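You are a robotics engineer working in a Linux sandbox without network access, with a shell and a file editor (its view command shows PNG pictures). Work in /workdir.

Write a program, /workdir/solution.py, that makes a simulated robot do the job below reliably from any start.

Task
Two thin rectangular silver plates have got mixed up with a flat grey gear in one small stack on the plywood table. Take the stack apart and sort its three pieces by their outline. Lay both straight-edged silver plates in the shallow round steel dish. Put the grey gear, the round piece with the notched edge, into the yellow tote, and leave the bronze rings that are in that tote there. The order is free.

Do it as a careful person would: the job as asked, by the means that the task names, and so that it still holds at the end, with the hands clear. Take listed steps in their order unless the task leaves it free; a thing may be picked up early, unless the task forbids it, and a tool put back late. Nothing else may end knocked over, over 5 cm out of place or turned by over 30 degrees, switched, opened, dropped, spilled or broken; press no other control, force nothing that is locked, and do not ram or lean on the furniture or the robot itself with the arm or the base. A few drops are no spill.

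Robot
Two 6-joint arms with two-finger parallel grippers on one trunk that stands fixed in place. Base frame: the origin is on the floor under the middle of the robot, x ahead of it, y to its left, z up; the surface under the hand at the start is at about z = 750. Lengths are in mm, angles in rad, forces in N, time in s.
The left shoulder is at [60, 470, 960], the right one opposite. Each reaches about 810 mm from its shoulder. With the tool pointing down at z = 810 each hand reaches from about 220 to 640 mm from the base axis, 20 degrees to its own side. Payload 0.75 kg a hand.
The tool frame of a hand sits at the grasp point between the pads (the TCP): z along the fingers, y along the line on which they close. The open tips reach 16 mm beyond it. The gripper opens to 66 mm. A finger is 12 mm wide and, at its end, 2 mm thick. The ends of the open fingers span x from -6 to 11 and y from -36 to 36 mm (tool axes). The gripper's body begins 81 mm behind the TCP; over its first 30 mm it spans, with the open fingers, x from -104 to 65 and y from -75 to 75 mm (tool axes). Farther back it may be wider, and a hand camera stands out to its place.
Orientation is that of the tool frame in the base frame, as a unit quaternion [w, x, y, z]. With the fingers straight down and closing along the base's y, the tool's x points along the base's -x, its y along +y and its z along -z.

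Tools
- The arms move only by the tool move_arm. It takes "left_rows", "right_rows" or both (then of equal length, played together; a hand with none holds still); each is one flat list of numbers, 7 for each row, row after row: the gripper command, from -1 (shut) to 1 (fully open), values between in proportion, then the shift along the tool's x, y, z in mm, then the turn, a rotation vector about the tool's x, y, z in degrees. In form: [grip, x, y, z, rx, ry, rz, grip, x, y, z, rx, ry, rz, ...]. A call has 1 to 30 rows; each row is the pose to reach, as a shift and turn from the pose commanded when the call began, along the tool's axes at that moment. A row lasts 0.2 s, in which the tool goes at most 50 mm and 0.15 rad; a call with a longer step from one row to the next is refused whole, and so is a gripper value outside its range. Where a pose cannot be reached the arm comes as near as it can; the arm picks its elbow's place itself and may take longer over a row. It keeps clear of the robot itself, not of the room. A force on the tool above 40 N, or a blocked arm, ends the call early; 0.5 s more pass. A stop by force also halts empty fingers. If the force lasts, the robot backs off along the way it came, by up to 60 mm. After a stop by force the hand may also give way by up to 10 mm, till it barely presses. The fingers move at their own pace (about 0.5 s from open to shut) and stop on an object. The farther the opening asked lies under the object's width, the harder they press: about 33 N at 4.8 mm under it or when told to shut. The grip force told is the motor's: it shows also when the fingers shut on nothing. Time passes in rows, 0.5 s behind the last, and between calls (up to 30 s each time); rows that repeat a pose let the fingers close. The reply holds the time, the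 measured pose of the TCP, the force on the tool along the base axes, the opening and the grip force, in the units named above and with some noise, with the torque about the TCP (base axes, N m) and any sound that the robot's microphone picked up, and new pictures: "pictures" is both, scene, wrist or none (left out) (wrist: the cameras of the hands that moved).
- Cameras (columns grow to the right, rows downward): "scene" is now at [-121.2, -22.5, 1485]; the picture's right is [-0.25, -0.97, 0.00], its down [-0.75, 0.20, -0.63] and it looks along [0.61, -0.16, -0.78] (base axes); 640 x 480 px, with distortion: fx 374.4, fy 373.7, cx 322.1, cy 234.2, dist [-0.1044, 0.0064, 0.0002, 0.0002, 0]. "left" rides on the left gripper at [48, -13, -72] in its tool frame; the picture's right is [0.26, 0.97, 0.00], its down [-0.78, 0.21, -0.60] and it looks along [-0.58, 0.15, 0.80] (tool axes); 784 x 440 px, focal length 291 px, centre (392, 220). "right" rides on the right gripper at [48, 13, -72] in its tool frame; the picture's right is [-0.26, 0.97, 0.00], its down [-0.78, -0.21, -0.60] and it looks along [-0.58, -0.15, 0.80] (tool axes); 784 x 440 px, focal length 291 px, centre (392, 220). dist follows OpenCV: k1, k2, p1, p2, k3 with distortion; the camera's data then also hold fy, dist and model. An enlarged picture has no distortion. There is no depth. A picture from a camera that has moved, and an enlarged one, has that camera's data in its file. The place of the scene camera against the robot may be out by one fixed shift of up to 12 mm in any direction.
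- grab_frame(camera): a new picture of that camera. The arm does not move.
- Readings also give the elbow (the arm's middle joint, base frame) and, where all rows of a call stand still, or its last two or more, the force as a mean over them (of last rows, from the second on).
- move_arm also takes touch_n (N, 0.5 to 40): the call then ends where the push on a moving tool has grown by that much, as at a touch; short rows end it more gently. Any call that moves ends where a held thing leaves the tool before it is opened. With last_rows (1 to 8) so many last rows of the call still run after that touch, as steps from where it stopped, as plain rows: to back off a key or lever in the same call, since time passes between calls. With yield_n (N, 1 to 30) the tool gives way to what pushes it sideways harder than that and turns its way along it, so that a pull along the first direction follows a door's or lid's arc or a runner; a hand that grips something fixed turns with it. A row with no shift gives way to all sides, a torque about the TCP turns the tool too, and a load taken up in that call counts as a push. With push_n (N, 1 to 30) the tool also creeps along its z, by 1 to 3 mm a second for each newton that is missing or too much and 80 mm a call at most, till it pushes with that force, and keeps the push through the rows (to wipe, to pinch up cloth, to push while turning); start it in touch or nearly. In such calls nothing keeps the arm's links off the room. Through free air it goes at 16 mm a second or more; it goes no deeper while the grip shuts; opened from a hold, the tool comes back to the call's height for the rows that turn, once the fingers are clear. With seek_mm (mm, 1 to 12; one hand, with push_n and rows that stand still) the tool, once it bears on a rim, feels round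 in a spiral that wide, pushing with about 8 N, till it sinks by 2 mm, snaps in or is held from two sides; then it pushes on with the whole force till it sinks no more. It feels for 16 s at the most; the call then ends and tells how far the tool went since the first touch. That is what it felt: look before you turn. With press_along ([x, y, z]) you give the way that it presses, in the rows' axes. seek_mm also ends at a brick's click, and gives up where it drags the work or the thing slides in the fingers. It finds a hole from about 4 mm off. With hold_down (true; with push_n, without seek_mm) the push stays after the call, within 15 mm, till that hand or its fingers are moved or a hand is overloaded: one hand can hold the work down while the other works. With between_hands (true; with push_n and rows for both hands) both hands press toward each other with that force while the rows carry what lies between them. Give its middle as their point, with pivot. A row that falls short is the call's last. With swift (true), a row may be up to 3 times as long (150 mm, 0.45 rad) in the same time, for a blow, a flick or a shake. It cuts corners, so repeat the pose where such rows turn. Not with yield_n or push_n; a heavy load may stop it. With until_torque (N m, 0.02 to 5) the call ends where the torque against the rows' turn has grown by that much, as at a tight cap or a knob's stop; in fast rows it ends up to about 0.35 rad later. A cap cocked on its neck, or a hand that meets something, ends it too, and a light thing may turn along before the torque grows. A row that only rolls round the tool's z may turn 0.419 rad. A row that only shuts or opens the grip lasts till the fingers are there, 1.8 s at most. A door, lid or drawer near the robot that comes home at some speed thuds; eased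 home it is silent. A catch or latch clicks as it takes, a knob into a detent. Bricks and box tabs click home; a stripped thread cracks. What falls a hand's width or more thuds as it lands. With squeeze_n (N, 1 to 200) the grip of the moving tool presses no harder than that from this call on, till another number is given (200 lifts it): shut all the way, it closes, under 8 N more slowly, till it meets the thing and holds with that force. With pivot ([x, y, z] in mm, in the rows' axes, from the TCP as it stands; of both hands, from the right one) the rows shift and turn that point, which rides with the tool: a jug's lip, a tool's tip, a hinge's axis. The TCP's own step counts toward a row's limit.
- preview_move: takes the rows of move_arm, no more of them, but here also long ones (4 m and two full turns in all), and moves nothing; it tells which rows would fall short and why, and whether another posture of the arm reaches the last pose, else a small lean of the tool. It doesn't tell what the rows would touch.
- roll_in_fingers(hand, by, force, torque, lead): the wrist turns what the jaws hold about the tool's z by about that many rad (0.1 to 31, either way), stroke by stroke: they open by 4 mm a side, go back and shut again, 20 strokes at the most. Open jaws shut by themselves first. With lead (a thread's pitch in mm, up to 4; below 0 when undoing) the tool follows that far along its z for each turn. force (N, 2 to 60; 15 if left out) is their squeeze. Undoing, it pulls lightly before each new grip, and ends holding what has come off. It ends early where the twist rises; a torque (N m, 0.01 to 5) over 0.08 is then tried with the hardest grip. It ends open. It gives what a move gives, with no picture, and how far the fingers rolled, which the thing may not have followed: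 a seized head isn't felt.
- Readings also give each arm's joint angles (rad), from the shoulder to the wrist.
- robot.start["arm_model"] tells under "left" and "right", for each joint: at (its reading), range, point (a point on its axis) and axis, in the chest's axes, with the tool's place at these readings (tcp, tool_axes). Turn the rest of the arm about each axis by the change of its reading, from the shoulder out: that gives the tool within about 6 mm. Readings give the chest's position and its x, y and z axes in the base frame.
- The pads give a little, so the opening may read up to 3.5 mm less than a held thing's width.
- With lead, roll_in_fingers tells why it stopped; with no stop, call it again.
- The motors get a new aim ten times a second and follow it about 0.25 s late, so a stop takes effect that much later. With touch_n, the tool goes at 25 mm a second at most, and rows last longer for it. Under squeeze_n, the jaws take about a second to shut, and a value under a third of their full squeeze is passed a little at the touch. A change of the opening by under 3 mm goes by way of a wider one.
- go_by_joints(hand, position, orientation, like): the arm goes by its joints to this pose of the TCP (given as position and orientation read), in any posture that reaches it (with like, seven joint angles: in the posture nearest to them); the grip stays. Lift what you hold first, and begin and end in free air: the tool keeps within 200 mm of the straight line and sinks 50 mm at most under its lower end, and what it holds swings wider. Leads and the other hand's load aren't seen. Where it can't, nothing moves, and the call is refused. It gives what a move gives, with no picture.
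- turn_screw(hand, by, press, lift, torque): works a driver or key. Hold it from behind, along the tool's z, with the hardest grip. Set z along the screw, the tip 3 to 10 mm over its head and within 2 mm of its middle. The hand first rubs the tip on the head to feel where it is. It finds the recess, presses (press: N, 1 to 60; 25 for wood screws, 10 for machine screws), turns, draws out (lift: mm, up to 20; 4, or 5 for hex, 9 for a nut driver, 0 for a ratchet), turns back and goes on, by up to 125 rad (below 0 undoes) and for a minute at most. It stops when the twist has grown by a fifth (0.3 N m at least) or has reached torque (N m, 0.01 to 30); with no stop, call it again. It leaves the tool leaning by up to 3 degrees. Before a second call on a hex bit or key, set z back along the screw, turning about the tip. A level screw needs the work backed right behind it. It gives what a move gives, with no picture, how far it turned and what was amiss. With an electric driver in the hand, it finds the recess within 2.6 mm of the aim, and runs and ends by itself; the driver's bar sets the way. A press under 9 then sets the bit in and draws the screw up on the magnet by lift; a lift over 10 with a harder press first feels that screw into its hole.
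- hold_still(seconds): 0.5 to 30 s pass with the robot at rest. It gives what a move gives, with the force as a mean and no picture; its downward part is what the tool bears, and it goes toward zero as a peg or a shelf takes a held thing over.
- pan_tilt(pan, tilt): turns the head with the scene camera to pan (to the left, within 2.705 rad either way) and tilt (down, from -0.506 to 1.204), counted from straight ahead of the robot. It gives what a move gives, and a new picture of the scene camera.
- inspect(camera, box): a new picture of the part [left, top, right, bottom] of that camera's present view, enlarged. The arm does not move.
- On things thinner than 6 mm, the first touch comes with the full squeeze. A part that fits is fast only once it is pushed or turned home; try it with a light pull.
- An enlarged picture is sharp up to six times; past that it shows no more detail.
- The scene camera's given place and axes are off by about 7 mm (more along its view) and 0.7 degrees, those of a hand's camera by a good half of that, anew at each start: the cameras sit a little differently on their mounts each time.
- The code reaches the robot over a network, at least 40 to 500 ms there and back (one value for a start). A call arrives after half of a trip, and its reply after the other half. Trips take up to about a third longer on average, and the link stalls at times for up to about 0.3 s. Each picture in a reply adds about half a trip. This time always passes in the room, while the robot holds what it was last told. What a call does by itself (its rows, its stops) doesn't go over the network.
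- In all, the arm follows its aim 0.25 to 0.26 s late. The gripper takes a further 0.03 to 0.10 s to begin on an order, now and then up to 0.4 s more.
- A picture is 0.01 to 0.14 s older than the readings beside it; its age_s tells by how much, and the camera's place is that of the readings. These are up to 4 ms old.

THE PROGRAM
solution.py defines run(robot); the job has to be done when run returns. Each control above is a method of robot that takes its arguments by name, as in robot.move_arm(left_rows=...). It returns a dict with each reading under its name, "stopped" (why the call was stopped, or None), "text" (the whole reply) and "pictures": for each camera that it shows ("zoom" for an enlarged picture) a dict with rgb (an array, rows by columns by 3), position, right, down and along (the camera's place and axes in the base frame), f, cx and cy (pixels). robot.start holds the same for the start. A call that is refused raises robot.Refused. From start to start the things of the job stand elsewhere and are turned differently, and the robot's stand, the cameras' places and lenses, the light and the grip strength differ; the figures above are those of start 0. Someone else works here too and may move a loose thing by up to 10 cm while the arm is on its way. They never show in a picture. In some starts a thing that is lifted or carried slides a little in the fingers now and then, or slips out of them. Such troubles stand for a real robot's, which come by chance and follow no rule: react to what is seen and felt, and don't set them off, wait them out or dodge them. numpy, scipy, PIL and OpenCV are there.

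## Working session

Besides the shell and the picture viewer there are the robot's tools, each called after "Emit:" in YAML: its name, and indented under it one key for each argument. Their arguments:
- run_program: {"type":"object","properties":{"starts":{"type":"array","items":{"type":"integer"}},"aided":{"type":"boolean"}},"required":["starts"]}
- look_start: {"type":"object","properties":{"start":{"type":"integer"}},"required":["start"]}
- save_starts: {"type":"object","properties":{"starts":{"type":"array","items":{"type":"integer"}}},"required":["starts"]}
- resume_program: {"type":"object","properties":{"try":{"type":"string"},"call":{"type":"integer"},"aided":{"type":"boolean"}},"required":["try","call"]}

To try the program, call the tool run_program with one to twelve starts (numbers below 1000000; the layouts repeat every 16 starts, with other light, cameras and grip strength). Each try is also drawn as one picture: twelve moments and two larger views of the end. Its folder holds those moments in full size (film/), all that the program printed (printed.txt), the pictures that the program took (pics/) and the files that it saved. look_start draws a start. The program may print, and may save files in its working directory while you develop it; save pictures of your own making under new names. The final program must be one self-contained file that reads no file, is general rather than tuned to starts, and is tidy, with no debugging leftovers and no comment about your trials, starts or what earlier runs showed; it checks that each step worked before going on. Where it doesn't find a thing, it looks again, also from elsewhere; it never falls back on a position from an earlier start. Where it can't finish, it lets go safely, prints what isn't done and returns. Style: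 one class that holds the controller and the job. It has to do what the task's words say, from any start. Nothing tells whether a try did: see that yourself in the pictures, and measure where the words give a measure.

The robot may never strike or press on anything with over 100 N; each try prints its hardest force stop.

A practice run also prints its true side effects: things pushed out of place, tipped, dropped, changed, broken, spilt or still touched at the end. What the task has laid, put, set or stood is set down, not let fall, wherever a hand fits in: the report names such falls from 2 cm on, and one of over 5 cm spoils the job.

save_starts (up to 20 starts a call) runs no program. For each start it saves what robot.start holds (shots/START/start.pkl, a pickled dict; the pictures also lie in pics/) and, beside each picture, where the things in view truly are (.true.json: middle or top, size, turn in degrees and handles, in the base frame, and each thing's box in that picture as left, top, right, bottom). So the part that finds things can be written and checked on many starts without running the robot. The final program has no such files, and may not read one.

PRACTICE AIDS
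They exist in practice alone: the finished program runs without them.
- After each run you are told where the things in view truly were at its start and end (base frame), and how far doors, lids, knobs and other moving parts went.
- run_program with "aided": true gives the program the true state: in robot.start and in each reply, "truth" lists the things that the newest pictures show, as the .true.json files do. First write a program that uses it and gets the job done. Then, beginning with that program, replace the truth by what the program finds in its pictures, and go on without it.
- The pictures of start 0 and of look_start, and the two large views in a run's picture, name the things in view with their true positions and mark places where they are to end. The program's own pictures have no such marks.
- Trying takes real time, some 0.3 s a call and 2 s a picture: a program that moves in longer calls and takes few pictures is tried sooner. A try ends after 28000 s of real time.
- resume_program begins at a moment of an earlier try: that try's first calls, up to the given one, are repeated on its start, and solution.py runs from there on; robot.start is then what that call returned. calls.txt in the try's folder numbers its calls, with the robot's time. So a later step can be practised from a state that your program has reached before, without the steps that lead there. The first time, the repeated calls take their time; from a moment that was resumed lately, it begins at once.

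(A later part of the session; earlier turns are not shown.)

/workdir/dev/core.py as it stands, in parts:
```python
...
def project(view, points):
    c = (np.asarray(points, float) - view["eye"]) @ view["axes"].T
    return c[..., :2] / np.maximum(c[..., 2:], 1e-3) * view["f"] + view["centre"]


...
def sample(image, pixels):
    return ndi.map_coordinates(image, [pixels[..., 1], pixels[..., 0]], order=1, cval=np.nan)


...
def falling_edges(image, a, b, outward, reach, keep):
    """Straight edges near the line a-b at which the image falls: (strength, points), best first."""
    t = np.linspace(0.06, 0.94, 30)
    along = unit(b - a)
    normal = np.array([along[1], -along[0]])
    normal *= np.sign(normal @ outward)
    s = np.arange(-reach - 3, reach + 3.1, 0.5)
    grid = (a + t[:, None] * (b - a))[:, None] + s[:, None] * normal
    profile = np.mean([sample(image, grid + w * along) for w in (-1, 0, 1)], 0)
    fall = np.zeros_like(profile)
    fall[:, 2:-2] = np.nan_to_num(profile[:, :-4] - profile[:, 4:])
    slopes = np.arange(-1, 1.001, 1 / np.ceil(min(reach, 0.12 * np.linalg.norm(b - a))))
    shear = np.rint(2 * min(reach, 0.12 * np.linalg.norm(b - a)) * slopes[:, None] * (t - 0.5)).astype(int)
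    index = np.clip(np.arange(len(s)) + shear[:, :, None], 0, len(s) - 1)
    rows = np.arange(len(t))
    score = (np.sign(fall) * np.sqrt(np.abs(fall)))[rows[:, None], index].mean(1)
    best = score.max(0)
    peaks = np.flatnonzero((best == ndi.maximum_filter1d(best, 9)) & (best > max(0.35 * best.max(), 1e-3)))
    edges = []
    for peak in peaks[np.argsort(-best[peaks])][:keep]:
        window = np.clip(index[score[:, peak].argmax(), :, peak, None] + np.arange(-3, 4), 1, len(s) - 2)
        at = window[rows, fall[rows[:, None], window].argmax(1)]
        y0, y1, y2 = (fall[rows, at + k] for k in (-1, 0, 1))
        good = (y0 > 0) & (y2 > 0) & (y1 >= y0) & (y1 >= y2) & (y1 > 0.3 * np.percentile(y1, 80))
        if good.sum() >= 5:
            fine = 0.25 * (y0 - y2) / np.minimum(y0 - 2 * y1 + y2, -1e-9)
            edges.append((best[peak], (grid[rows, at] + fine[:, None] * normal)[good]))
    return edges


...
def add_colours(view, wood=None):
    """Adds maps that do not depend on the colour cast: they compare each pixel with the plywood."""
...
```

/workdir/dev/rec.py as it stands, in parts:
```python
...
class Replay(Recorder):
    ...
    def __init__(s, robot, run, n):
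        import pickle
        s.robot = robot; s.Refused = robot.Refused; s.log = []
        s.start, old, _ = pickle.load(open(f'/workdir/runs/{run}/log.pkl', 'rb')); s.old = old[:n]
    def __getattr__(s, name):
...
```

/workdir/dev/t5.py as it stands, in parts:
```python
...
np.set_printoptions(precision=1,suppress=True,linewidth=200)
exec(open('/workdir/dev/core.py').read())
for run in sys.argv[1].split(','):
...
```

View /workdir/m0.png

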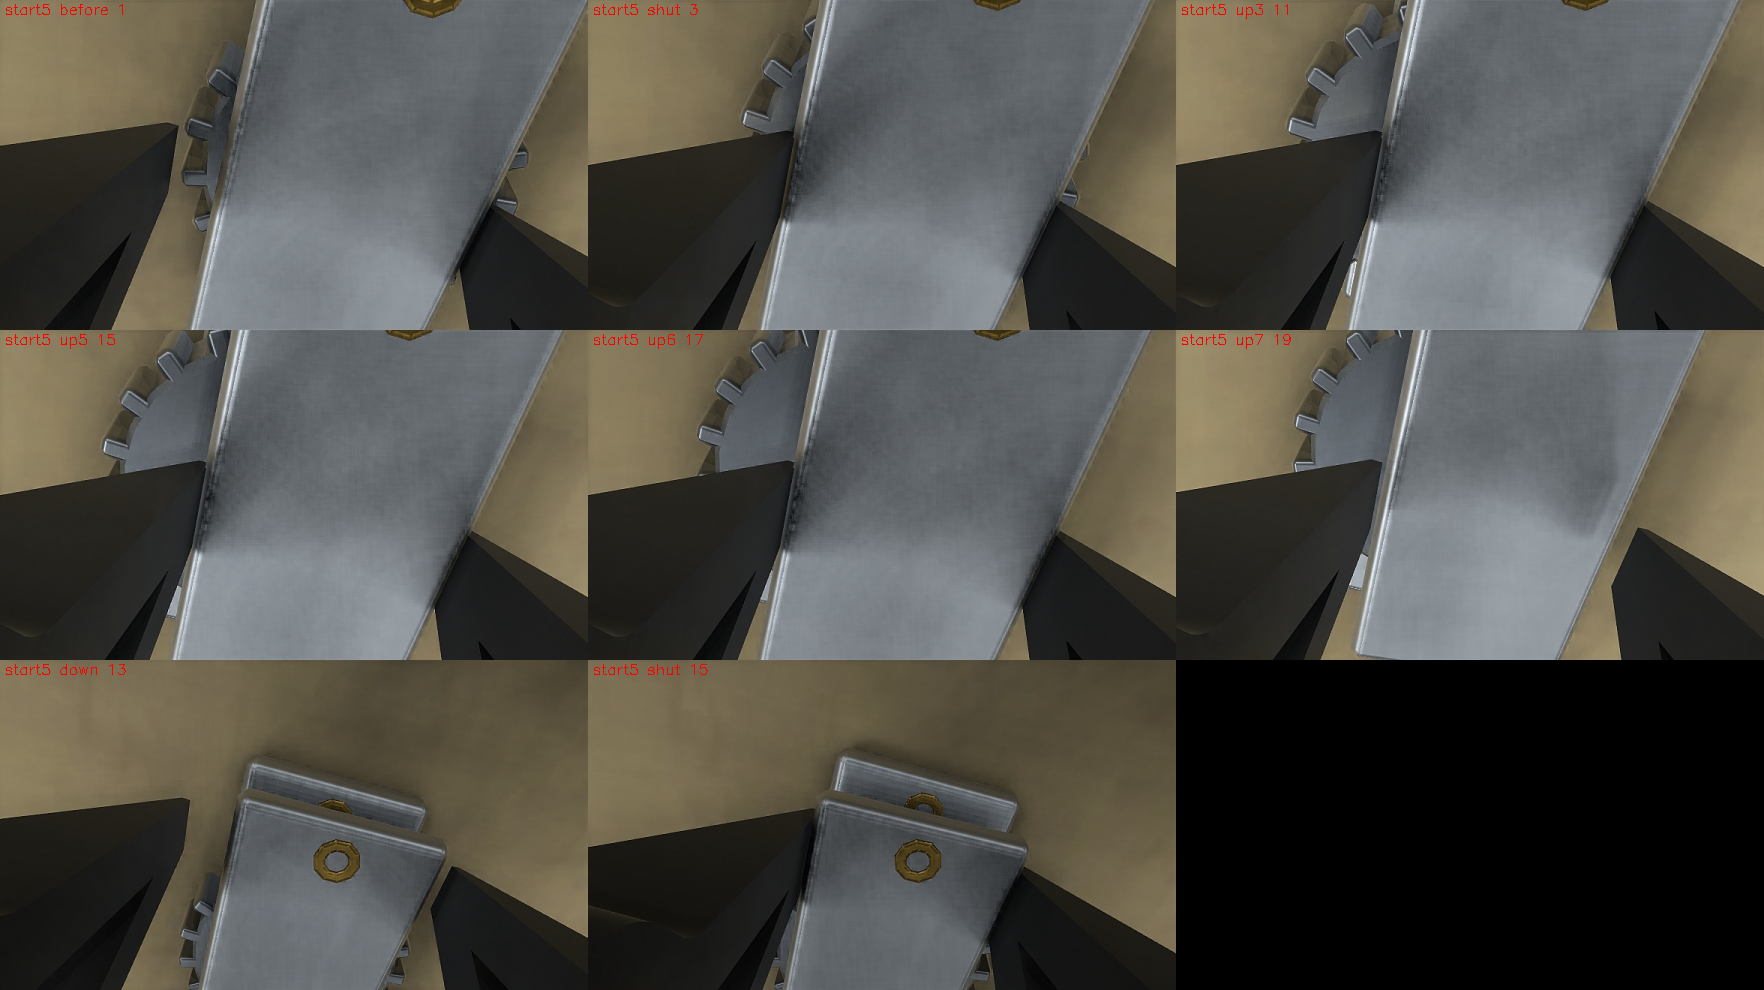

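```bash
cd /workdir && cat > dev/maps.py <<'E'
import sys,pickle,cv2,numpy as np
exec(open('/workdir/dev/core.py').read())
rows=[]
for item in sys.argv[1:]:
    run,tag,k=item.split(':'); st,log,views=pickle.load(open(f'/workdir/runs/{run}/log.pkl','rb'))
    v=add_colours(dict([v for t,v,n in views if t==tag][int(k)]))
    b=cv2.applyColorMap(np.uint8(np.clip(v['blue']/2,0,1)*255),cv2.COLORMAP_TURBO); g=cv2.cvtColor(np.uint8(np.clip(v['grey']*1.2+0.4,0,1)*255),cv2.COLOR_GRAY2BGR); g[v['hidden']]=(120,0,0)
    r=np.hstack([cv2.resize(np.ascontiguousarray(i),(520,int(520*i.shape[0]/i.shape[1])),interpolation=cv2.INTER_AREA) for i in (v['rgb'][...,::-1],b,g)]); cv2.putText(r,f"{item} {v['wood']:.2f}",(4,14),0,0.5,(0,0,255),1); rows.append(r)
cv2.imwrite('/workdir/m0.png',np.vstack(rows))
E
python dev/maps.py 007_start13:survey:0 007_start14:survey:1 007_start7:over_plate:1 007_start14:over_plate:0 007_start2:over_gear:0
```

```text
(no output)
```

View /workdir/m0.png

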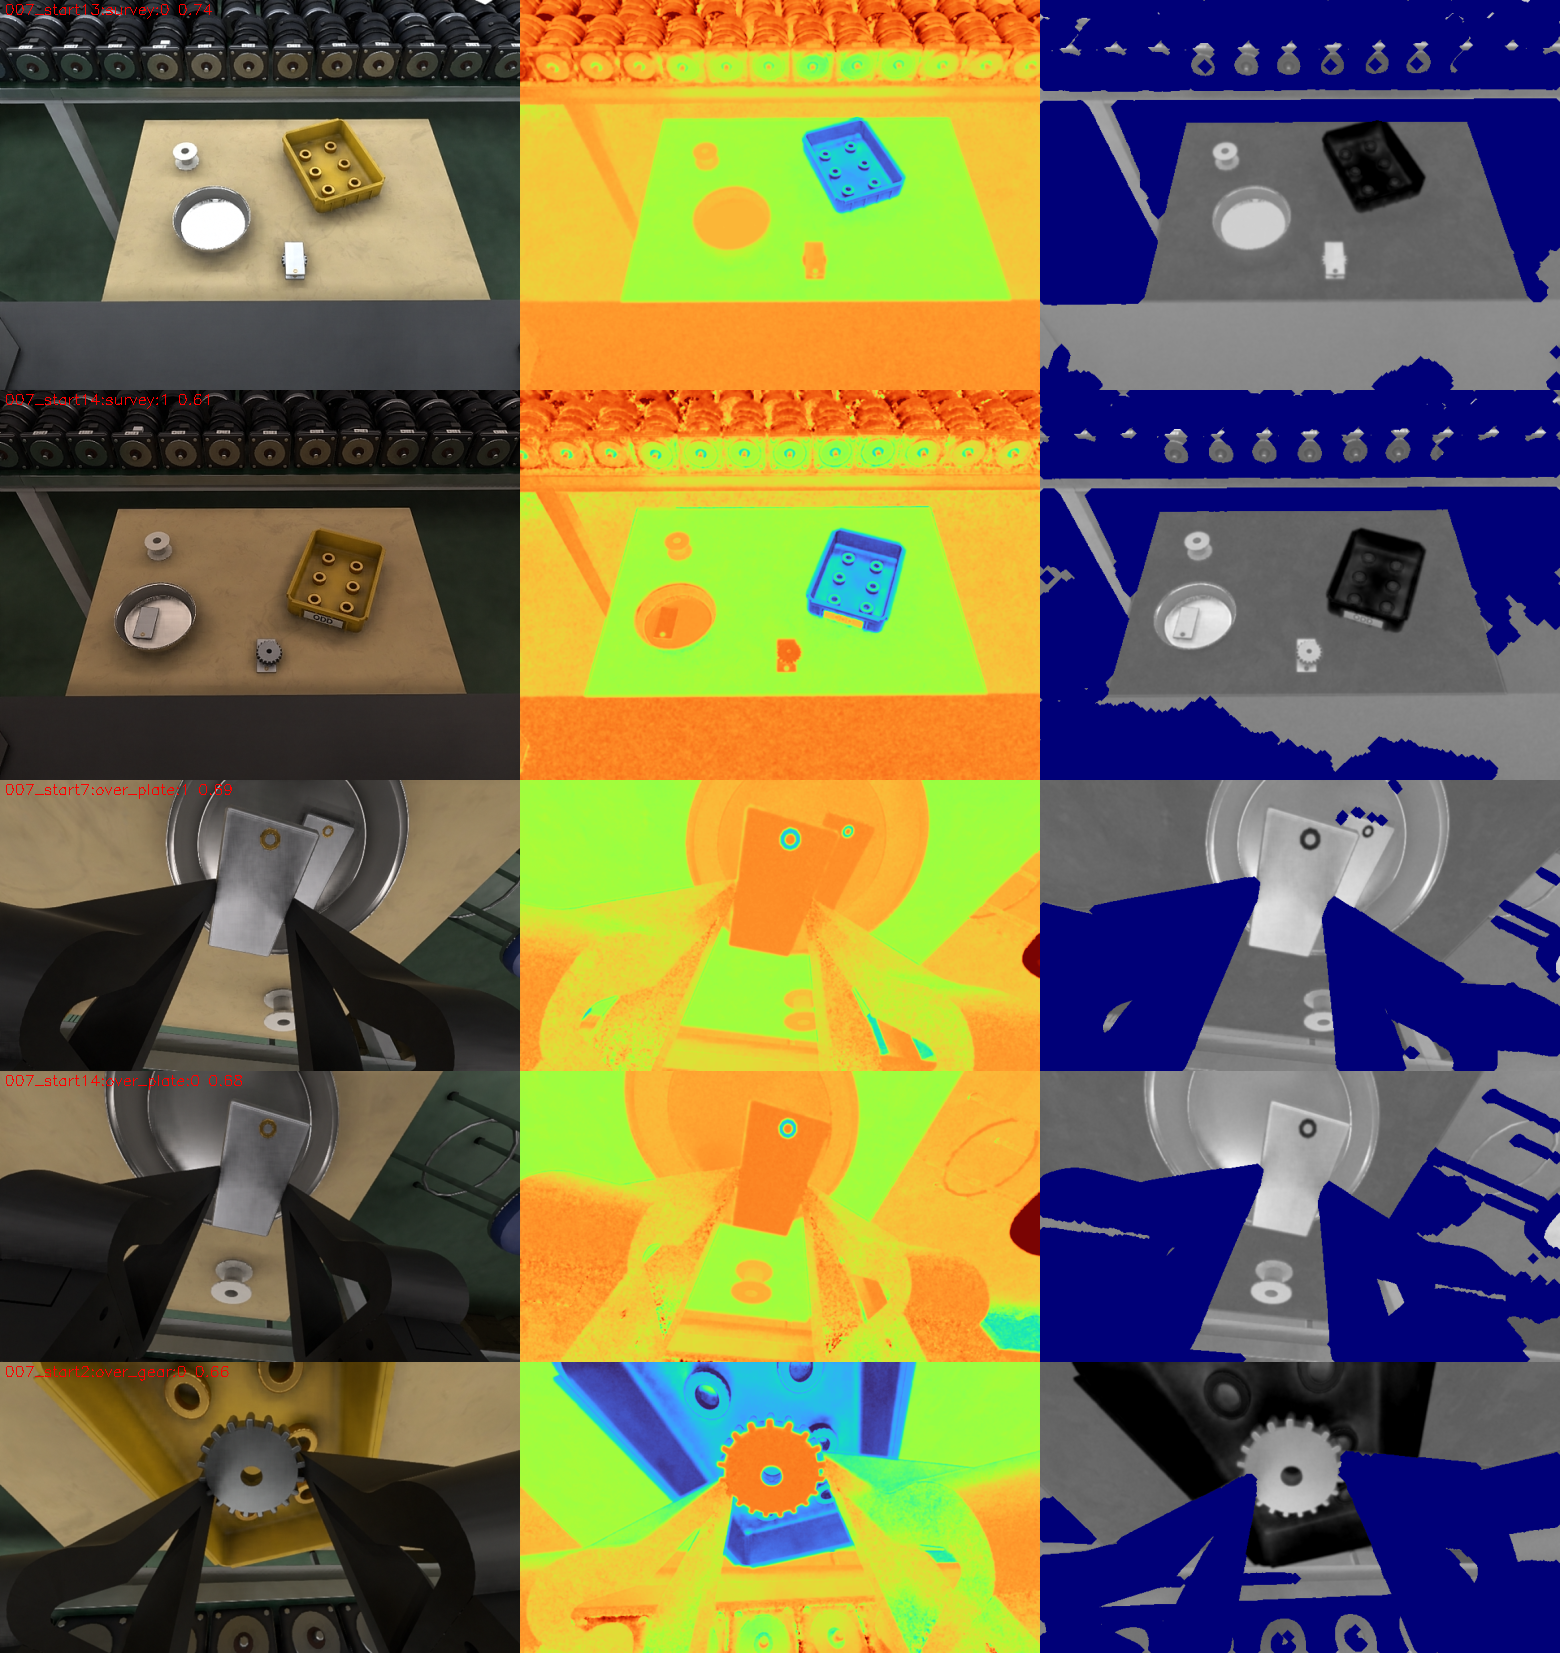

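```bash
cd /workdir && cat > dev/t6.py <<'E'
import sys,pickle,cv2,numpy as np
exec(open('/workdir/dev/core.py').read())
def get(run,tag,k):
    st,log,views=pickle.load(open(f'/workdir/runs/{run}/log.pkl','rb')); t,v,n=[e for e in views if e[0]==tag][k]; return add_colours(dict(v)),log[n-1][2]['truth']
def rect(v,c,half,step):
    s=np.arange(-half,half+step/2,step); g=np.array(c)+np.stack(np.broadcast_arrays(s[:,None],s,0.0),-1); p=project(v,g)
    im=np.dstack([np.nan_to_num(sample(v['rgb'][...,k].astype(float),p)) for k in (2,1,0)]); im=np.uint8(np.clip(im*1.4,0,255)); gr=np.uint8(np.clip(np.nan_to_num(sample(v['grey'],p))*1.5+0.2,0,1)*255)
    return im,cv2.cvtColor(gr,cv2.COLOR_GRAY2BGR)
out=[]
v,T=get('007_start2','gear1',0); a,b=rect(v,[343.2,51.4,768.5],30,0.1)
for r in (5,20.5,24): cv2.circle(b,(300,300),int(r*10),(0,0,255),1)
out.append(np.hstack([a,b]))
v,T=get('007_start2','after_gear',0); a,_=rect(v,[560,-75,766],120,0.4)
v,T=get('007_start7','after_plate',1); b,_=rect(v,[347,113,763.5],90,0.3)
for r in (55,60): cv2.circle(b,(300,300),int(r/0.3),(0,0,255),1)
out.append(np.hstack([a,b]))
cv2.imwrite('/workdir/m0.png',np.vstack(out))
E
python dev/t6.py
```

```text
(no output)
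```

View /workdir/m0.png

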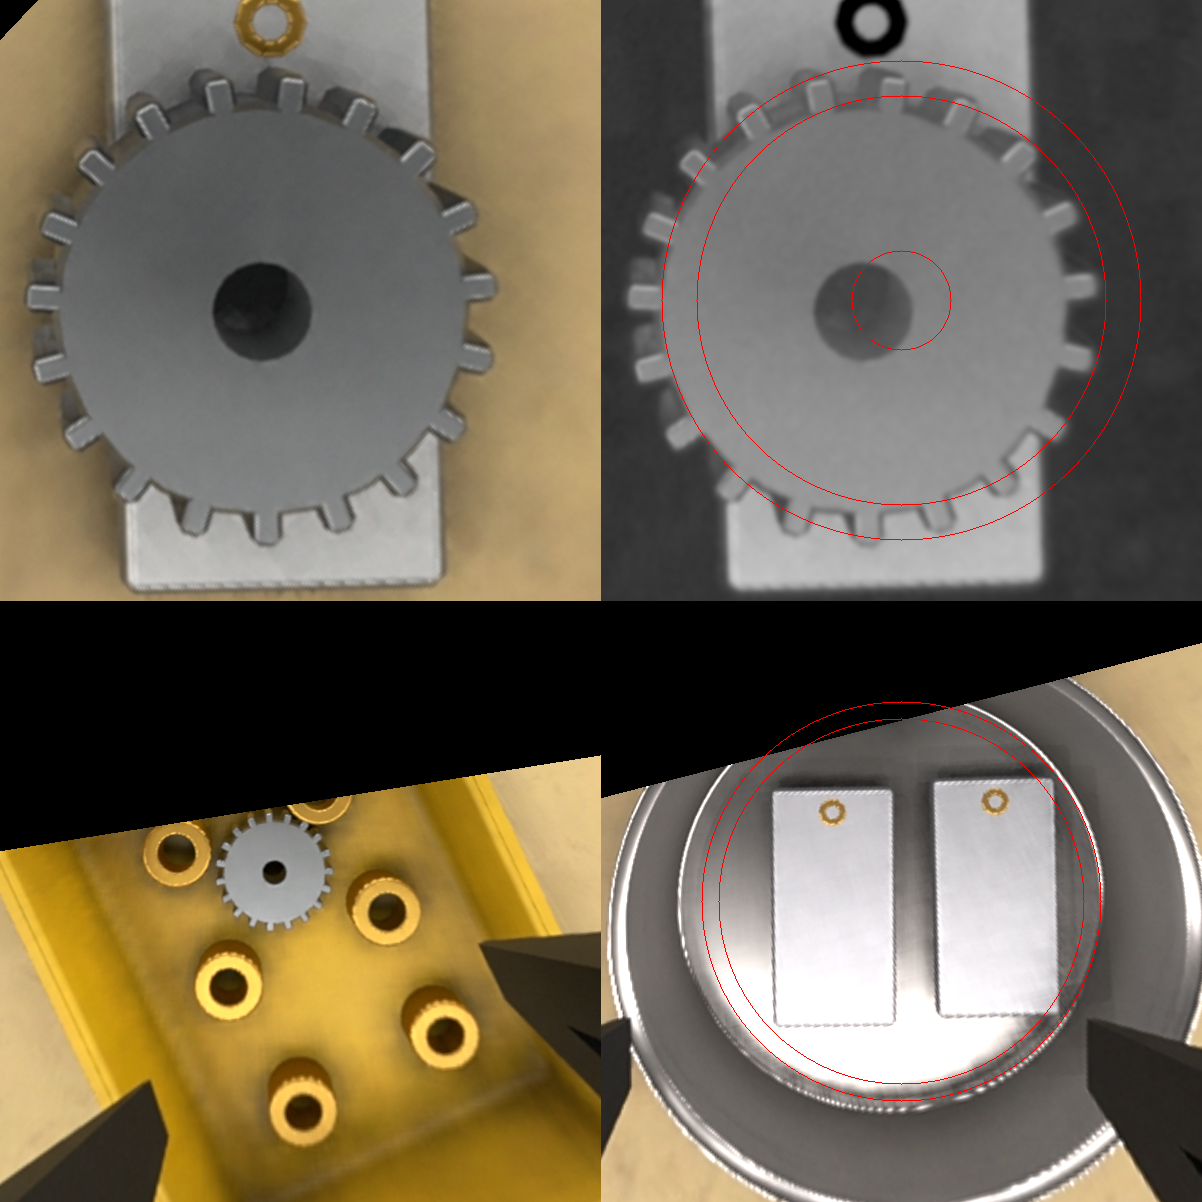

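```bash
mkdir -p /workdir/src && cd /workdir/src && cat > a_head.py <<'E'
"""Sorts a stack of two plates and a gear: the plates into the steel dish, the gear into the yellow tote.

The scene camera tells what lies where. The hand camera then measures each piece and each container
just before the fingers go down. Lengths are in mm, angles in rad.
"""
import itertools
from types import SimpleNamespace

import cv2
import numpy as np
from scipy import ndimage as ndi
from scipy.optimize import least_squares, minimize
from scipy.spatial.transform import Rotation

HANDS = ("left", "right")
JOINTS = [0, 1, 3, 4, 5, 6]
UP = np.array([0.0, 0.0, 1.0])
DOWN = np.diag([-1.0, 1.0, -1.0])
TIP = np.array([1.35, 0.0, 16.0])
OPEN = 66.0
TABLE = 750.0
CORNERS = np.array([[1, 1, 0], [-1, 1, 0], [-1, -1, 0], [1, -1, 0]]) / 2
PLATE_FACE = np.array([68.0, 34.6, 0.0])
GEAR_RADII = np.array([20.3, 23.6])
GEAR_BORE = 4.9

# Each kind is a rounded rectangle: half sides of its core, radius round that, height.
SHAPES = {"plate": (35, 18, 0, 5), "gear": (0, 0, 24, 12), "ring": (0, 0, 14, 12), "dish": (0, 0, 75, 42),
          "tote": (69, 94, 6, 50), "other": (0, 0, 32, 45), "deck": (200, 600, 0, 80)}
# Containers: thickness of the wall at the rim, its inward slope, height of the floor.
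HOLLOWS = {"dish": (3, 0.43, 13.5), "tote": (6, 0.06, 4)}
HOMES = {"plate": "dish", "gear": "tote"}
E
cat > b_geom.py <<'E'


# ---- geometry

def turn(vector):
    return cv2.Rodrigues(np.asarray(vector, float))[0]


def turn_of(matrix):
    return Rotation.from_matrix(matrix).as_rotvec()


def spin(angle):
    return turn([0.0, 0.0, angle])


def unit(v):
    return v / np.linalg.norm(v, axis=-1, keepdims=True)


def apart(a, b):
    """The distance between points as seen from above."""
    return np.linalg.norm((np.asarray(a) - b)[..., :2], axis=-1)


def circle(count):
    angles = np.arange(count) * 2 * np.pi / count
    return np.stack([np.cos(angles), np.sin(angles), np.zeros(count)], -1)


def level_grid(middle, half, step):
    s = np.arange(-round(half / step), round(half / step) + 1) * step
    return np.asarray(middle, float) + np.stack(np.broadcast_arrays(s[:, None], s, 0.0), -1)


def thing(kind, top, yaw=0.0, up=UP, score=1.0):
    """Something on the table; top is the middle of its upper face or rim, up that face's normal."""
    return SimpleNamespace(kind=kind, top=np.array(top, float), yaw=yaw, up=up, score=score)


def shifted(item, shift):
    return thing(item.kind, item.top + shift, item.yaw, item.up, item.score)


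def axes_of(item):
    across = np.cross(UP, item.up)
    return turn(across / np.sinc(np.arcsin(min(np.linalg.norm(across), 1)) / np.pi)) @ spin(item.yaw)


def outside(item, points):
    """How far the points lie outside the thing's outline as seen from above; negative within."""
    *half, radius, _ = SHAPES[item.kind]
    d = np.abs((points - item.top) @ spin(item.yaw))[..., :2] - half
    return np.linalg.norm(np.maximum(d, 0), axis=-1) + np.minimum(d.max(-1), 0) - radius


def clearance(items, points):
    """The least gap between the things and each set of points."""
    least = np.full(points.shape[:-2], 30.0)
    for item in items:
        side, above = outside(item, points), points[..., 2] - item.top[2]
        if item.kind in HOLLOWS:
            wall, slope, _ = HOLLOWS[item.kind]
            side = np.maximum(side, -side - wall + slope * np.minimum(above, 0))
        least = np.minimum(least, np.maximum(side, above).min(-1))
    return least


def gripper_points(openings):
    """Corners of the fingers and of the gripper's body in tool axes, from the point between the tips."""
    points = [(x, y, -97) for x in (-104, -20, 65) for y in (-75, 0, 75)]
    for opening, side, h in itertools.product(openings, (-1, 1), (0, 6, 12, 20, 30, 45, 60, 80)):
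        thick = 1.6 + 0.36 * h if h < 45 else 40
        points += [(x, side * (opening / 2 + y), -h) for x in (-5 - 0.19 * h, 0, 5 + 0.22 * h) for y in (0, thick)]
    return np.array(points, float)


def rim_points(kind):
    """Points round the lower edge of a piece in its own axes, from the middle of its upper face."""
    *half, radius, height = SHAPES[kind]
    ways = circle(24)
    return np.clip(ways * 50, [-half[0], -half[1], 0], [*half, 0]) + ways * radius - UP * height
E
cat > c_vis.py <<'E'


# ---- pictures

def project(view, points):
    c = (np.asarray(points, float) - view["eye"]) @ view["axes"].T
    return c[..., :2] / np.maximum(c[..., 2:], 1e-3) * view["f"] + view["centre"]


def at_height(view, points, z):
    """Where the camera's rays through the points reach the height z."""
    rays = points - view["eye"]
    return view["eye"] + rays * (z - view["eye"][2]) / rays[..., 2:]


def pixels_per_mm(view, point):
    return view["f"] / max((point - view["eye"]) @ view["axes"][2], 10)


def sample(image, pixels):
    return ndi.map_coordinates(image, [pixels[..., 1], pixels[..., 0]], order=1, cval=np.nan)


def seen(view, name, points, blur=0.0):
    """One of the view's maps at these points, blurred by so many mm; NaN where they are hidden."""
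    sigma = blur * pixels_per_mm(view, points.reshape(-1, 3).mean(0))
    image = cv2.GaussianBlur(view[name], (0, 0), sigma) if sigma > 0.5 else view[name]
    return sample(np.where(view["hidden"], np.nan, image), project(view, points))


def add_colours(view, wood):
    """Adds maps that compare each pixel with the plywood, so that light and colour cast do not matter."""
    rgb = cv2.GaussianBlur(view["rgb"].astype(np.float32), (0, 0), 0.8)
    warm = (rgb[..., 0] + rgb[..., 1]) / 2
    ratio = (rgb[..., 2] + 1) / (warm + 1)
    low, high = (0.45, 0.84) if wood is None else (wood - 0.07, wood + 0.07)
    woody = (ratio > low) & (ratio < high) & (warm > 45) & (rgb[..., 0] > 0.92 * rgb[..., 1])
    if woody.mean() > 0.1:
        wood = float(np.median(ratio[woody]))
    level = np.median(warm[woody]) if woody.mean() > 0.05 else max(np.percentile(warm, 70), 45)
    usual = wood or 0.65
    view.update(wood=wood, blue=ratio / usual, light=warm / level, grey=(rgb[..., 2] - usual * warm) / level)
    dark = (view["light"] < 0.33) & (view["blue"] > 0.75)
    parts, _ = ndi.label(ndi.binary_opening(dark, iterations=4))
    border = np.concatenate([parts[5], parts[-6], parts[:, 5], parts[:, -6]])
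    view["hidden"] = ndi.binary_dilation(np.isin(parts, border[border > 0]), iterations=4)
    return view


def hide(view, points):
    """The view without what lies behind the hull of these points."""
    mask = view["hidden"].astype(np.uint8)
    hull = cv2.convexHull(np.rint(project(view, points)).astype(np.int32))
    return {**view, "hidden": cv2.fillConvexPoly(mask, hull, 1) > 0}


def peaks(score, least, spacing, most):
    """Indices of the highest local maxima of a map."""
    found = np.argwhere((score == ndi.maximum_filter(score, int(spacing))) & (score > least))
    return sorted(map(tuple, found), key=lambda at: -score[at])[:most]


def band(inner, outer, step, sector=None):
    """A kernel that takes the mean over an annulus, or over its part toward a direction."""
    offsets = level_grid([0, 0, 0], outer, step)
    radius = apart(offsets, 0)
    kernel = (radius >= inner) & (radius <= outer)
    if sector is not None:
        kernel &= offsets @ sector > 0.9 * radius
    return kernel / kernel.sum()


def hole_scores(plan, hole, inner, outer, step):
    """For each point, how much darker it is than the darkest part of a ring round it, as a share."""
    known = np.isfinite(plan)
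    plan = np.where(known, plan, 0).astype(np.float32)
    ring = np.min([cv2.filter2D(plan, -1, band(inner, outer, step, way)) for way in circle(8)], 0)
    middle = cv2.filter2D(np.where(known, plan, 3).astype(np.float32), -1, band(0, hole, step))
    return np.clip((ring - middle) / (np.abs(ring) + 0.1), 0, 1)


def off_line(a, b, points):
    d = unit(b - a)
    return (points - a) @ [d[1], -d[0]]


def falling_edges(image, a, b, outward, reach, keep):
    """Straight edges near the line a-b at which the image falls: (strength, points), best first."""
    t = np.linspace(0.06, 0.94, 30)
    along = unit(b - a)
    normal = np.array([along[1], -along[0]])
    normal *= np.sign(normal @ outward)
    s = np.arange(-reach - 3, reach + 3.1, 0.5)
    grid = (a + t[:, None] * (b - a))[:, None] + s[:, None] * normal
    profile = np.mean([sample(image, grid + w * along) for w in (-1, 0, 1)], 0)
    fall = np.zeros_like(profile)
    fall[:, 2:-2] = np.nan_to_num(profile[:, :-4] - profile[:, 4:])
    skew = np.ceil(min(reach, 0.12 * np.linalg.norm(b - a)))
    shear = np.rint(2 * np.arange(-skew, skew + 1)[:, None] * (t - 0.5)).astype(int)
    index = np.clip(np.arange(len(s)) + shear[:, :, None], 0, len(s) - 1)
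    rows = np.arange(len(t))
    score = (np.sign(fall) * np.sqrt(np.abs(fall)))[rows[:, None], index].mean(1)
    best = score.max(0)
    edges = []
    for peak, in peaks(best, max(0.35 * best.max(), 1e-3), 9, keep):
        window = np.clip(index[score[:, peak].argmax(), :, peak, None] + np.arange(-3, 4), 1, len(s) - 2)
        at = window[rows, fall[rows[:, None], window].argmax(1)]
        y0, y1, y2 = (fall[rows, at + k] for k in (-1, 0, 1))
        good = (y0 > 0) & (y2 > 0) & (y1 >= y0) & (y1 >= y2) & (y1 > 0.3 * np.percentile(y1, 80))
        if good.sum() >= 5:
            fine = 0.25 * (y0 - y2) / np.minimum(y0 - 2 * y1 + y2, -1e-9)
            edges.append((best[peak], (grid[rows, at] + fine[:, None] * normal)[good]))
    return edges


def fit_mount(view, opening):
    """How far a hand camera (view, in the tool frame) sits off its given place; None if unclear."""
    edges, normals = [], []
    for side in (-1, 1):
        near, far = np.array([6.2, side * opening / 2, 16]), np.array([-3.5, side * opening / 2, 16])
        outer = near + [0, side * 1.6, 0]
        for a, b in ((outer, outer + [1.8, side * 2.9, -8]), (near, far), (far, far + [-1.5, 0, -8])):
            edges.append(np.array([a, b]))
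            a, b, inside = project(view, [a, b, near - [3.2, 0, 8]])
            normals.append(unit(b - a)[::-1] * [1, -1] * -np.sign(off_line(a, b, inside)))
    bright = cv2.GaussianBlur(view["rgb"].max(2).astype(np.float32), (0, 0), 0.8) + 10
    t = np.linspace(0.1, 0.9, 6)[:, None]
    step = np.repeat(normals, len(t), 0) * view["f"] / 130
    shifts = np.array(list(itertools.product(np.arange(-11, 11.1, 0.8), repeat=3)))
    pixels = project(view, np.concatenate([a + t * (b - a) for a, b in edges]) - shifts[:, None])
    soft = cv2.GaussianBlur(np.log(bright), (0, 0), view["f"] / 290)
    contrast = np.nan_to_num(sample(soft, pixels + step) - sample(soft, pixels - step))
    shift = shifts[np.minimum(contrast, 0.8).mean(1).argmax()]

    def misfit(x, found):
        return np.concatenate([off_line(*project(view, edge - x), f[0][1]) for edge, f in zip(edges, found)])

    for reach in (view["f"] / 90, 3):
        found = [falling_edges(-bright, *project(view, edge - shift), n, reach, 1) for edge, n in zip(edges, normals)]
        if not all(found):
            return None
        fit = least_squares(misfit, shift, args=(found,), loss="soft_l1", f_scale=0.5)
        shift = fit.x
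    return shift if np.median(np.abs(fit.fun)) < 1.5 else None


# ---- finding the pieces

def search_plates(view, middle, half):
    """Places near middle that have a plate's four straight edges, best first."""
    step = 0.8
    grid = level_grid(middle, half + 42, step)
    slopes = np.nan_to_num(np.gradient(seen(view, "grey", grid, 0.3), step)).astype(np.float32)
    size = grid.shape[:2]
    centre = ((size[0] - 1) / 2,) * 2
    best, best_yaw = np.zeros(size, np.float32), np.zeros(size)
    for yaw in np.arange(0, np.pi, np.pi / 60):
        warp = cv2.getRotationMatrix2D(centre, -np.degrees(yaw), 1)
        sides = []
        for axis in (0, 1):
            way = spin(yaw)[:2, axis].astype(np.float32)
            rise = cv2.warpAffine(np.tanh(np.tensordot(way, slopes, 1) / 0.02), warp, size)
            rise = ndi.uniform_filter1d(rise, int(0.9 * PLATE_FACE[1 - axis] / step), 1 - axis)
            for sign in (1, -1):
                strongest = ndi.maximum_filter1d(-sign * rise, 7 - 2 * axis, axis)
                sides.append(np.roll(strongest, -sign * round(PLATE_FACE[axis] / 2 / step), axis))
        score = (np.mean(sides, 0) + np.min(sides, 0)) / 2
        score = cv2.warpAffine(score, warp, size, flags=cv2.INTER_LINEAR | cv2.WARP_INVERSE_MAP)
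        best_yaw[score > best] = yaw
        best = np.maximum(best, score)
    best = ndi.gaussian_filter(best, 1) * (apart(grid, middle) <= half)
    return [thing("plate", grid[at], best_yaw[at], score=float(best[at])) for at in peaks(best, 0.3, 12 / step, 4)]


def fit_plate(view, guess, reach):
    """A plate's upper face in space, from its edges; the score is the share of them that fits."""
    image = np.where(view["hidden"], np.nan, view["grey"])
    x = np.r_[guess.top, guess.yaw, np.cross(UP, guess.up)[:2]]
    scale = pixels_per_mm(view, guess.top)
    steps = np.diag([0.1, 0.1, 0.1, 1e-3, 1e-3, 1e-3])

    def corners(x):
        return project(view, x[:3] + (CORNERS * PLATE_FACE) @ (turn([x[4], x[5], 0]) @ spin(x[3])).T)

    def misfit(x, edges):
        c = corners(x)
        return np.concatenate([off_line(c[i], c[(i + 1) % 4], e) / scale for i, e in enumerate(edges)] + [x[4:] * 0.6])

    def ends(points):
        mid = points.mean(0)
        d = np.linalg.svd(points - mid)[2][0]
        return mid + np.outer([-1, 1], d) * np.std((points - mid) @ d)

    for pixels, keep in ((reach * scale, 3), (max(0.7 * scale, 2), 1)):
        c = corners(x)
        found = [falling_edges(image, c[i], c[(i + 1) % 4], c[i] + c[(i + 1) % 4] - 2 * c.mean(0), pixels, keep)
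                 for i in range(4)]
        if not all(found):
            return None
        choices = []
        for edges in itertools.product(*[[(s / f[0][0], p, ends(p)) for s, p in f] for f in found]):
            y, short = x.copy(), [e[2] for e in edges]
            for _ in range(3):
                r = misfit(y, short)
                jacobian = np.array([misfit(y + d, short) - r for d in steps]).T
                y -= np.linalg.lstsq(jacobian, r, rcond=None)[0] @ steps
            cost = np.linalg.norm(misfit(y, short)) - 0.25 * sum(e[0] for e in edges)
            choices.append((cost, y, [e[1] for e in edges]))
        _, x, edges = min(choices, key=lambda choice: choice[0])
        fit = least_squares(misfit, x, args=(edges,), loss="soft_l1", f_scale=0.1, x_scale=np.diag(steps))
        x = fit.x
    share = np.sum(np.abs(fit.fun[:-2]) < max(0.15, 0.5 / scale)) / 120
    return thing("plate", x[:3], x[3], turn([x[4], x[5], 0]) @ UP, share)


def search_gears(view, middle, half):
    """Places near middle that have a dark bore in a grey disc, best first."""
    grid = level_grid(middle, half + 18, 1.0)
    score = hole_scores(seen(view, "grey", grid, 0.4), 4, 8, 16, 1.0) * (apart(grid, middle) <= half)
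    return [thing("gear", grid[at]) for at in peaks(score, 0.08, 15, 3)]


def fit_gear(view, guess):
    """The gear's upper face in space, from its outline; None unless that is round and notched."""
    x = np.r_[guess.top, np.cross(UP, guess.up)[:2]]
    ways = circle(152)
    run = np.arange(0, 10, 0.1)

    def first_edges(x, ways, start, sign):
        """Where rays that begin on the gear's face first leave it."""
        axes = turn([x[3], x[4], 0])
        rays = x[:3] + (ways[:, None] * (start + sign * run[:, None])) @ axes.T
        profile = np.log(np.maximum(seen(view, "grey", rays, 0.15), 0) + 0.1)
        change = np.abs(np.gradient(ndi.uniform_filter1d(profile, 3, mode="nearest"), 0.1, axis=1))
        change = np.nan_to_num(change) * np.isfinite(np.cumsum(profile, 1))
        edge = (change == ndi.maximum_filter1d(change, 7)) & (change > np.maximum(0.1, 0.25 * change.max(1)[:, None]))
        return np.where(edge.any(1)[:, None], rays[np.arange(len(ways)), edge.argmax(1)], np.nan)

    def radii(x, points):
        axes = turn([x[3], x[4], 0])
        eye = {"eye": (view["eye"] - x[:3]) @ axes}
        return apart(at_height(eye, (points - x[:3]) @ axes, 0), 0)

    def misfit(x, rim, bore):
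        r = radii(x, rim)
        off = np.r_[r - GEAR_RADII[(r > GEAR_RADII.mean()).astype(int)], radii(x, bore) - GEAR_BORE]
        return np.r_[np.nan_to_num(off), x[3:] * 2]

    for tolerance in (1.0, 0.3):
        rim, bore = first_edges(x, ways, 16.5, 1), first_edges(x, circle(30), 10, -1)
        x = least_squares(misfit, x, args=(rim, bore), loss="cauchy", f_scale=tolerance,
                          x_scale=[1, 1, 1, 0.02, 0.02]).x
    r = radii(x, rim)
    fits = np.abs(r[:, None] - GEAR_RADII).min(1) < 0.7
    notches = np.abs(np.fft.rfft(np.where(fits, r - r[fits].mean() if fits.any() else 0, 0)))[12:30].max()
    if fits.mean() < 0.4 or notches < 0.3 * fits.sum():
        return None
    return thing("gear", x[:3], 0.0, turn([x[3], x[4], 0]) @ UP, fits.mean())
E
cd /workdir && cat > dev/lib.py <<'E'
import sys,pickle,glob,os,time,cv2,numpy as np
np.set_printoptions(precision=1,suppress=True,linewidth=220)
for f in sorted(glob.glob('/workdir/src/[a-d]_*.py')): exec(open(f).read())
def things(r):
    t=r.get('truth'); return (t['things'] if isinstance(t,dict) else t) or []
def views_of(runs,tags):
    for run in runs:
        st,log,views=pickle.load(open(f'/workdir/runs/{run}/log.pkl','rb')); wood={}
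        for t,v,n in views:
            cam=log[n-1][1].get('camera'); use=any(t==x or (x.endswith('*') and t.startswith(x[:-1])) for x in tags)
            if use or cam not in wood: v=add_colours(dict(v),wood.get(cam)); wood[cam]=v['wood']
            if use: yield run,t,n,v,things(log[n-1][2])
OLD=['006_start0','006_start3','006_start9','007_start13','007_start5','007_start14','007_start4','007_start7','007_start11','007_start2']
def top_of(t): return np.r_[t['centre'][:2],t['foot_top_z'][1]]
E
cat > dev/t7.py <<'E'
exec(open('/workdir/dev/lib.py').read())
for run,t,n,v,T in views_of(OLD,sys.argv[1].split(',')):
    P=[q for q in T if q['name'] in('lot plate','spur gear') and q['centre'][0]<400 and q['centre'][2]<780]
    if not P: continue
    q=min(P,key=lambda q:np.hypot(q['centre'][0]-300,q['centre'][1])//40*100-q['centre'][2]); c=top_of(q); t0=time.time()
    S=search_plates(v,c,40); F=[fit_plate(v,s,5) for s in S[:2]]; G=search_gears(v,c,40); H=[fit_gear(v,g) for g in G]
    print(run[4:],t,n,q['name'][-5:],'S',[(round(s.score,2)) for s in S],'F',[f and (str(f.top-c),round(np.degrees(f.yaw)),round(np.degrees(np.arccos(f.up[2]))),round(float(f.score),2)) for f in F],'G',[h and (str(h.top-c),str(np.degrees(h.up[:2])),round(float(h.score),2)) for h in H],round(time.time()-t0,1))
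E
python dev/t7.py scene_piece
```

```text
start0 scene_piece 5 plate S [1.0, 0.46] F [('[-3.4 -6.1 -6.4]', 0, 2, 1.0), ('[-12.9  -6.2  -7.2]', 0, 3, 0.81)] G [('[ -5.1  -9.6 -46.4]', '[ -7.2 -17.4]', 0.4)] 0.2
start0 scene_piece 41  gear S [0.68] F [('[-9.1 -2.5 -8.1]', 180, 2, 0.65)] G [('[-7.2 -5.9  0.8]', '[1.2 1.4]', 0.97), ('[  30.1  -13.8 -118.2]', '[-45.3  -8.9]', 0.43)] 0.2
start3 scene_piece 5 plate S [0.99] F [('[ -2.3  -1.9 -13.4]', -1, 1, 1.0)] G [None] 0.2
start3 scene_piece 44  gear S [0.68] F [('[ -7.2   2.  -18.3]', 179, 0, 0.71)] G [('[-6.5 -2.3 -5.5]', '[ 1.3 -0.2]', 0.92), ('[  64.2   12.6 -188.9]', '[-23.1  16.3]', 0.41)] 0.2
start9 scene_piece 5 plate S [1.0] F [('[-1.  -6.6  2.6]', 0, 1, 0.98)] G [None] 0.2
start9 scene_piece 45  gear S [0.75] F [('[-44.8 -15.8  69.1]', 2, 9, 0.63)] G [('[-4.2 -7.2  9.1]', '[ 1.1 -1. ]', 0.92), None] 0.2
start9 scene_piece 84 plate S [1.0] F [('[-2.3 -7.3  4.8]', 0, 1, 1.0)] G [] 0.2
start13 scene_piece 5 plate S [0.99] F [('[  3.6  -8.1 -10.7]', 0, 2, 0.99)] G [None] 0.2
start5 scene_piece 5 plate S [1.0, 0.42] F [('[-10.1  11.8   7.8]', 0, 1, 1.0), ('[-19.6  11.7   7.6]', 1, 2, 0.78)] G [('[-56.    7.2  59.9]', '[-24.4  30.6]', 0.45)] 0.2
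start14 scene_piece 5 plate S [1.0, 0.42] F [('[-2.6 -4.6 -6.6]', 0, 2, 1.0), ('[-9.8 -4.7 -7.1]', 0, 6, 0.86)] G [None] 0.2
start14 scene_piece 45  gear S [0.65] F [('[ -5.7   0.4 -13.8]', 180, 1, 0.72)] G [('[-5.5 -4.7  0.6]', '[1.2 0.1]', 0.99), ('[  40.8    0.2 -135.1]', '[-15.3 -12.3]', 0.42)] 0.2
start14 scene_piece 86 plate S [1.0] F [('[-3.5 -4.5 -4.4]', 0, 1, 1.0)] G [None] 0.2
start4 scene_piece 5 plate S [0.99, 0.42] F [('[  2.4 -16.   -6.8]', 0, 2, 1.0), ('[ -6.4 -16.   -7.2]', 0, 1, 0.79)] G [None] 0.2
start4 scene_piece 46 plate S [1.0, 0.44] F [('[  2.8 -16.2  -6.9]', -1, 2, 1.0), ('[  3.6   6.4 -22. ]', 4, 6, 0.51)] G [('[ 0.5  4.6 -3.5]', '[0.9 0.5]', 0.55), None, None] 0.2
start4 scene_piece 92 plate S [1.0] F [('[  1.5 -16.5  -5.2]', 0, 2, 1.0)] G [None] 0.2
start7 scene_piece 5 plate S [0.99] F [('[ 7.9  3.8 -7.2]', 0, 1, 1.0)] G [None] 0.2
start7 scene_piece 45  gear S [0.73] F [('[  4.1   5.7 -14.4]', 181, 0, 0.69)] G [('[3.5 4.1 0.4]', '[1.3 0.8]', 0.94), None] 0.2
start7 scene_piece 86 plate S [1.0] F [('[ 6.6  4.2 -4.9]', 0, 0, 1.0)] G [None] 0.2
start11 scene_piece 5 plate S [0.99] F [('[ 17.1   3.6 -14.7]', 0, 2, 0.98)] G [('[  48.9    4.1 -109.4]', '[-24.5  -0.1]', 0.51)] 0.2
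start2 scene_piece 5 plate S [1.0, 0.41] F [('[26.9 14.1 -5.6]', 0, 2, 1.0), ('[14.9 14.2 -6.2]', 0, 4, 0.74)] G [None, None] 0.2
start2 scene_piece 45  gear S [0.67] F [('[ 22.9  17.3 -12.4]', 180, 1, 0.72)] G [('[24.7 13.6 -1.4]', '[-0.1 -0.7]', 0.86), None] 0.2
```

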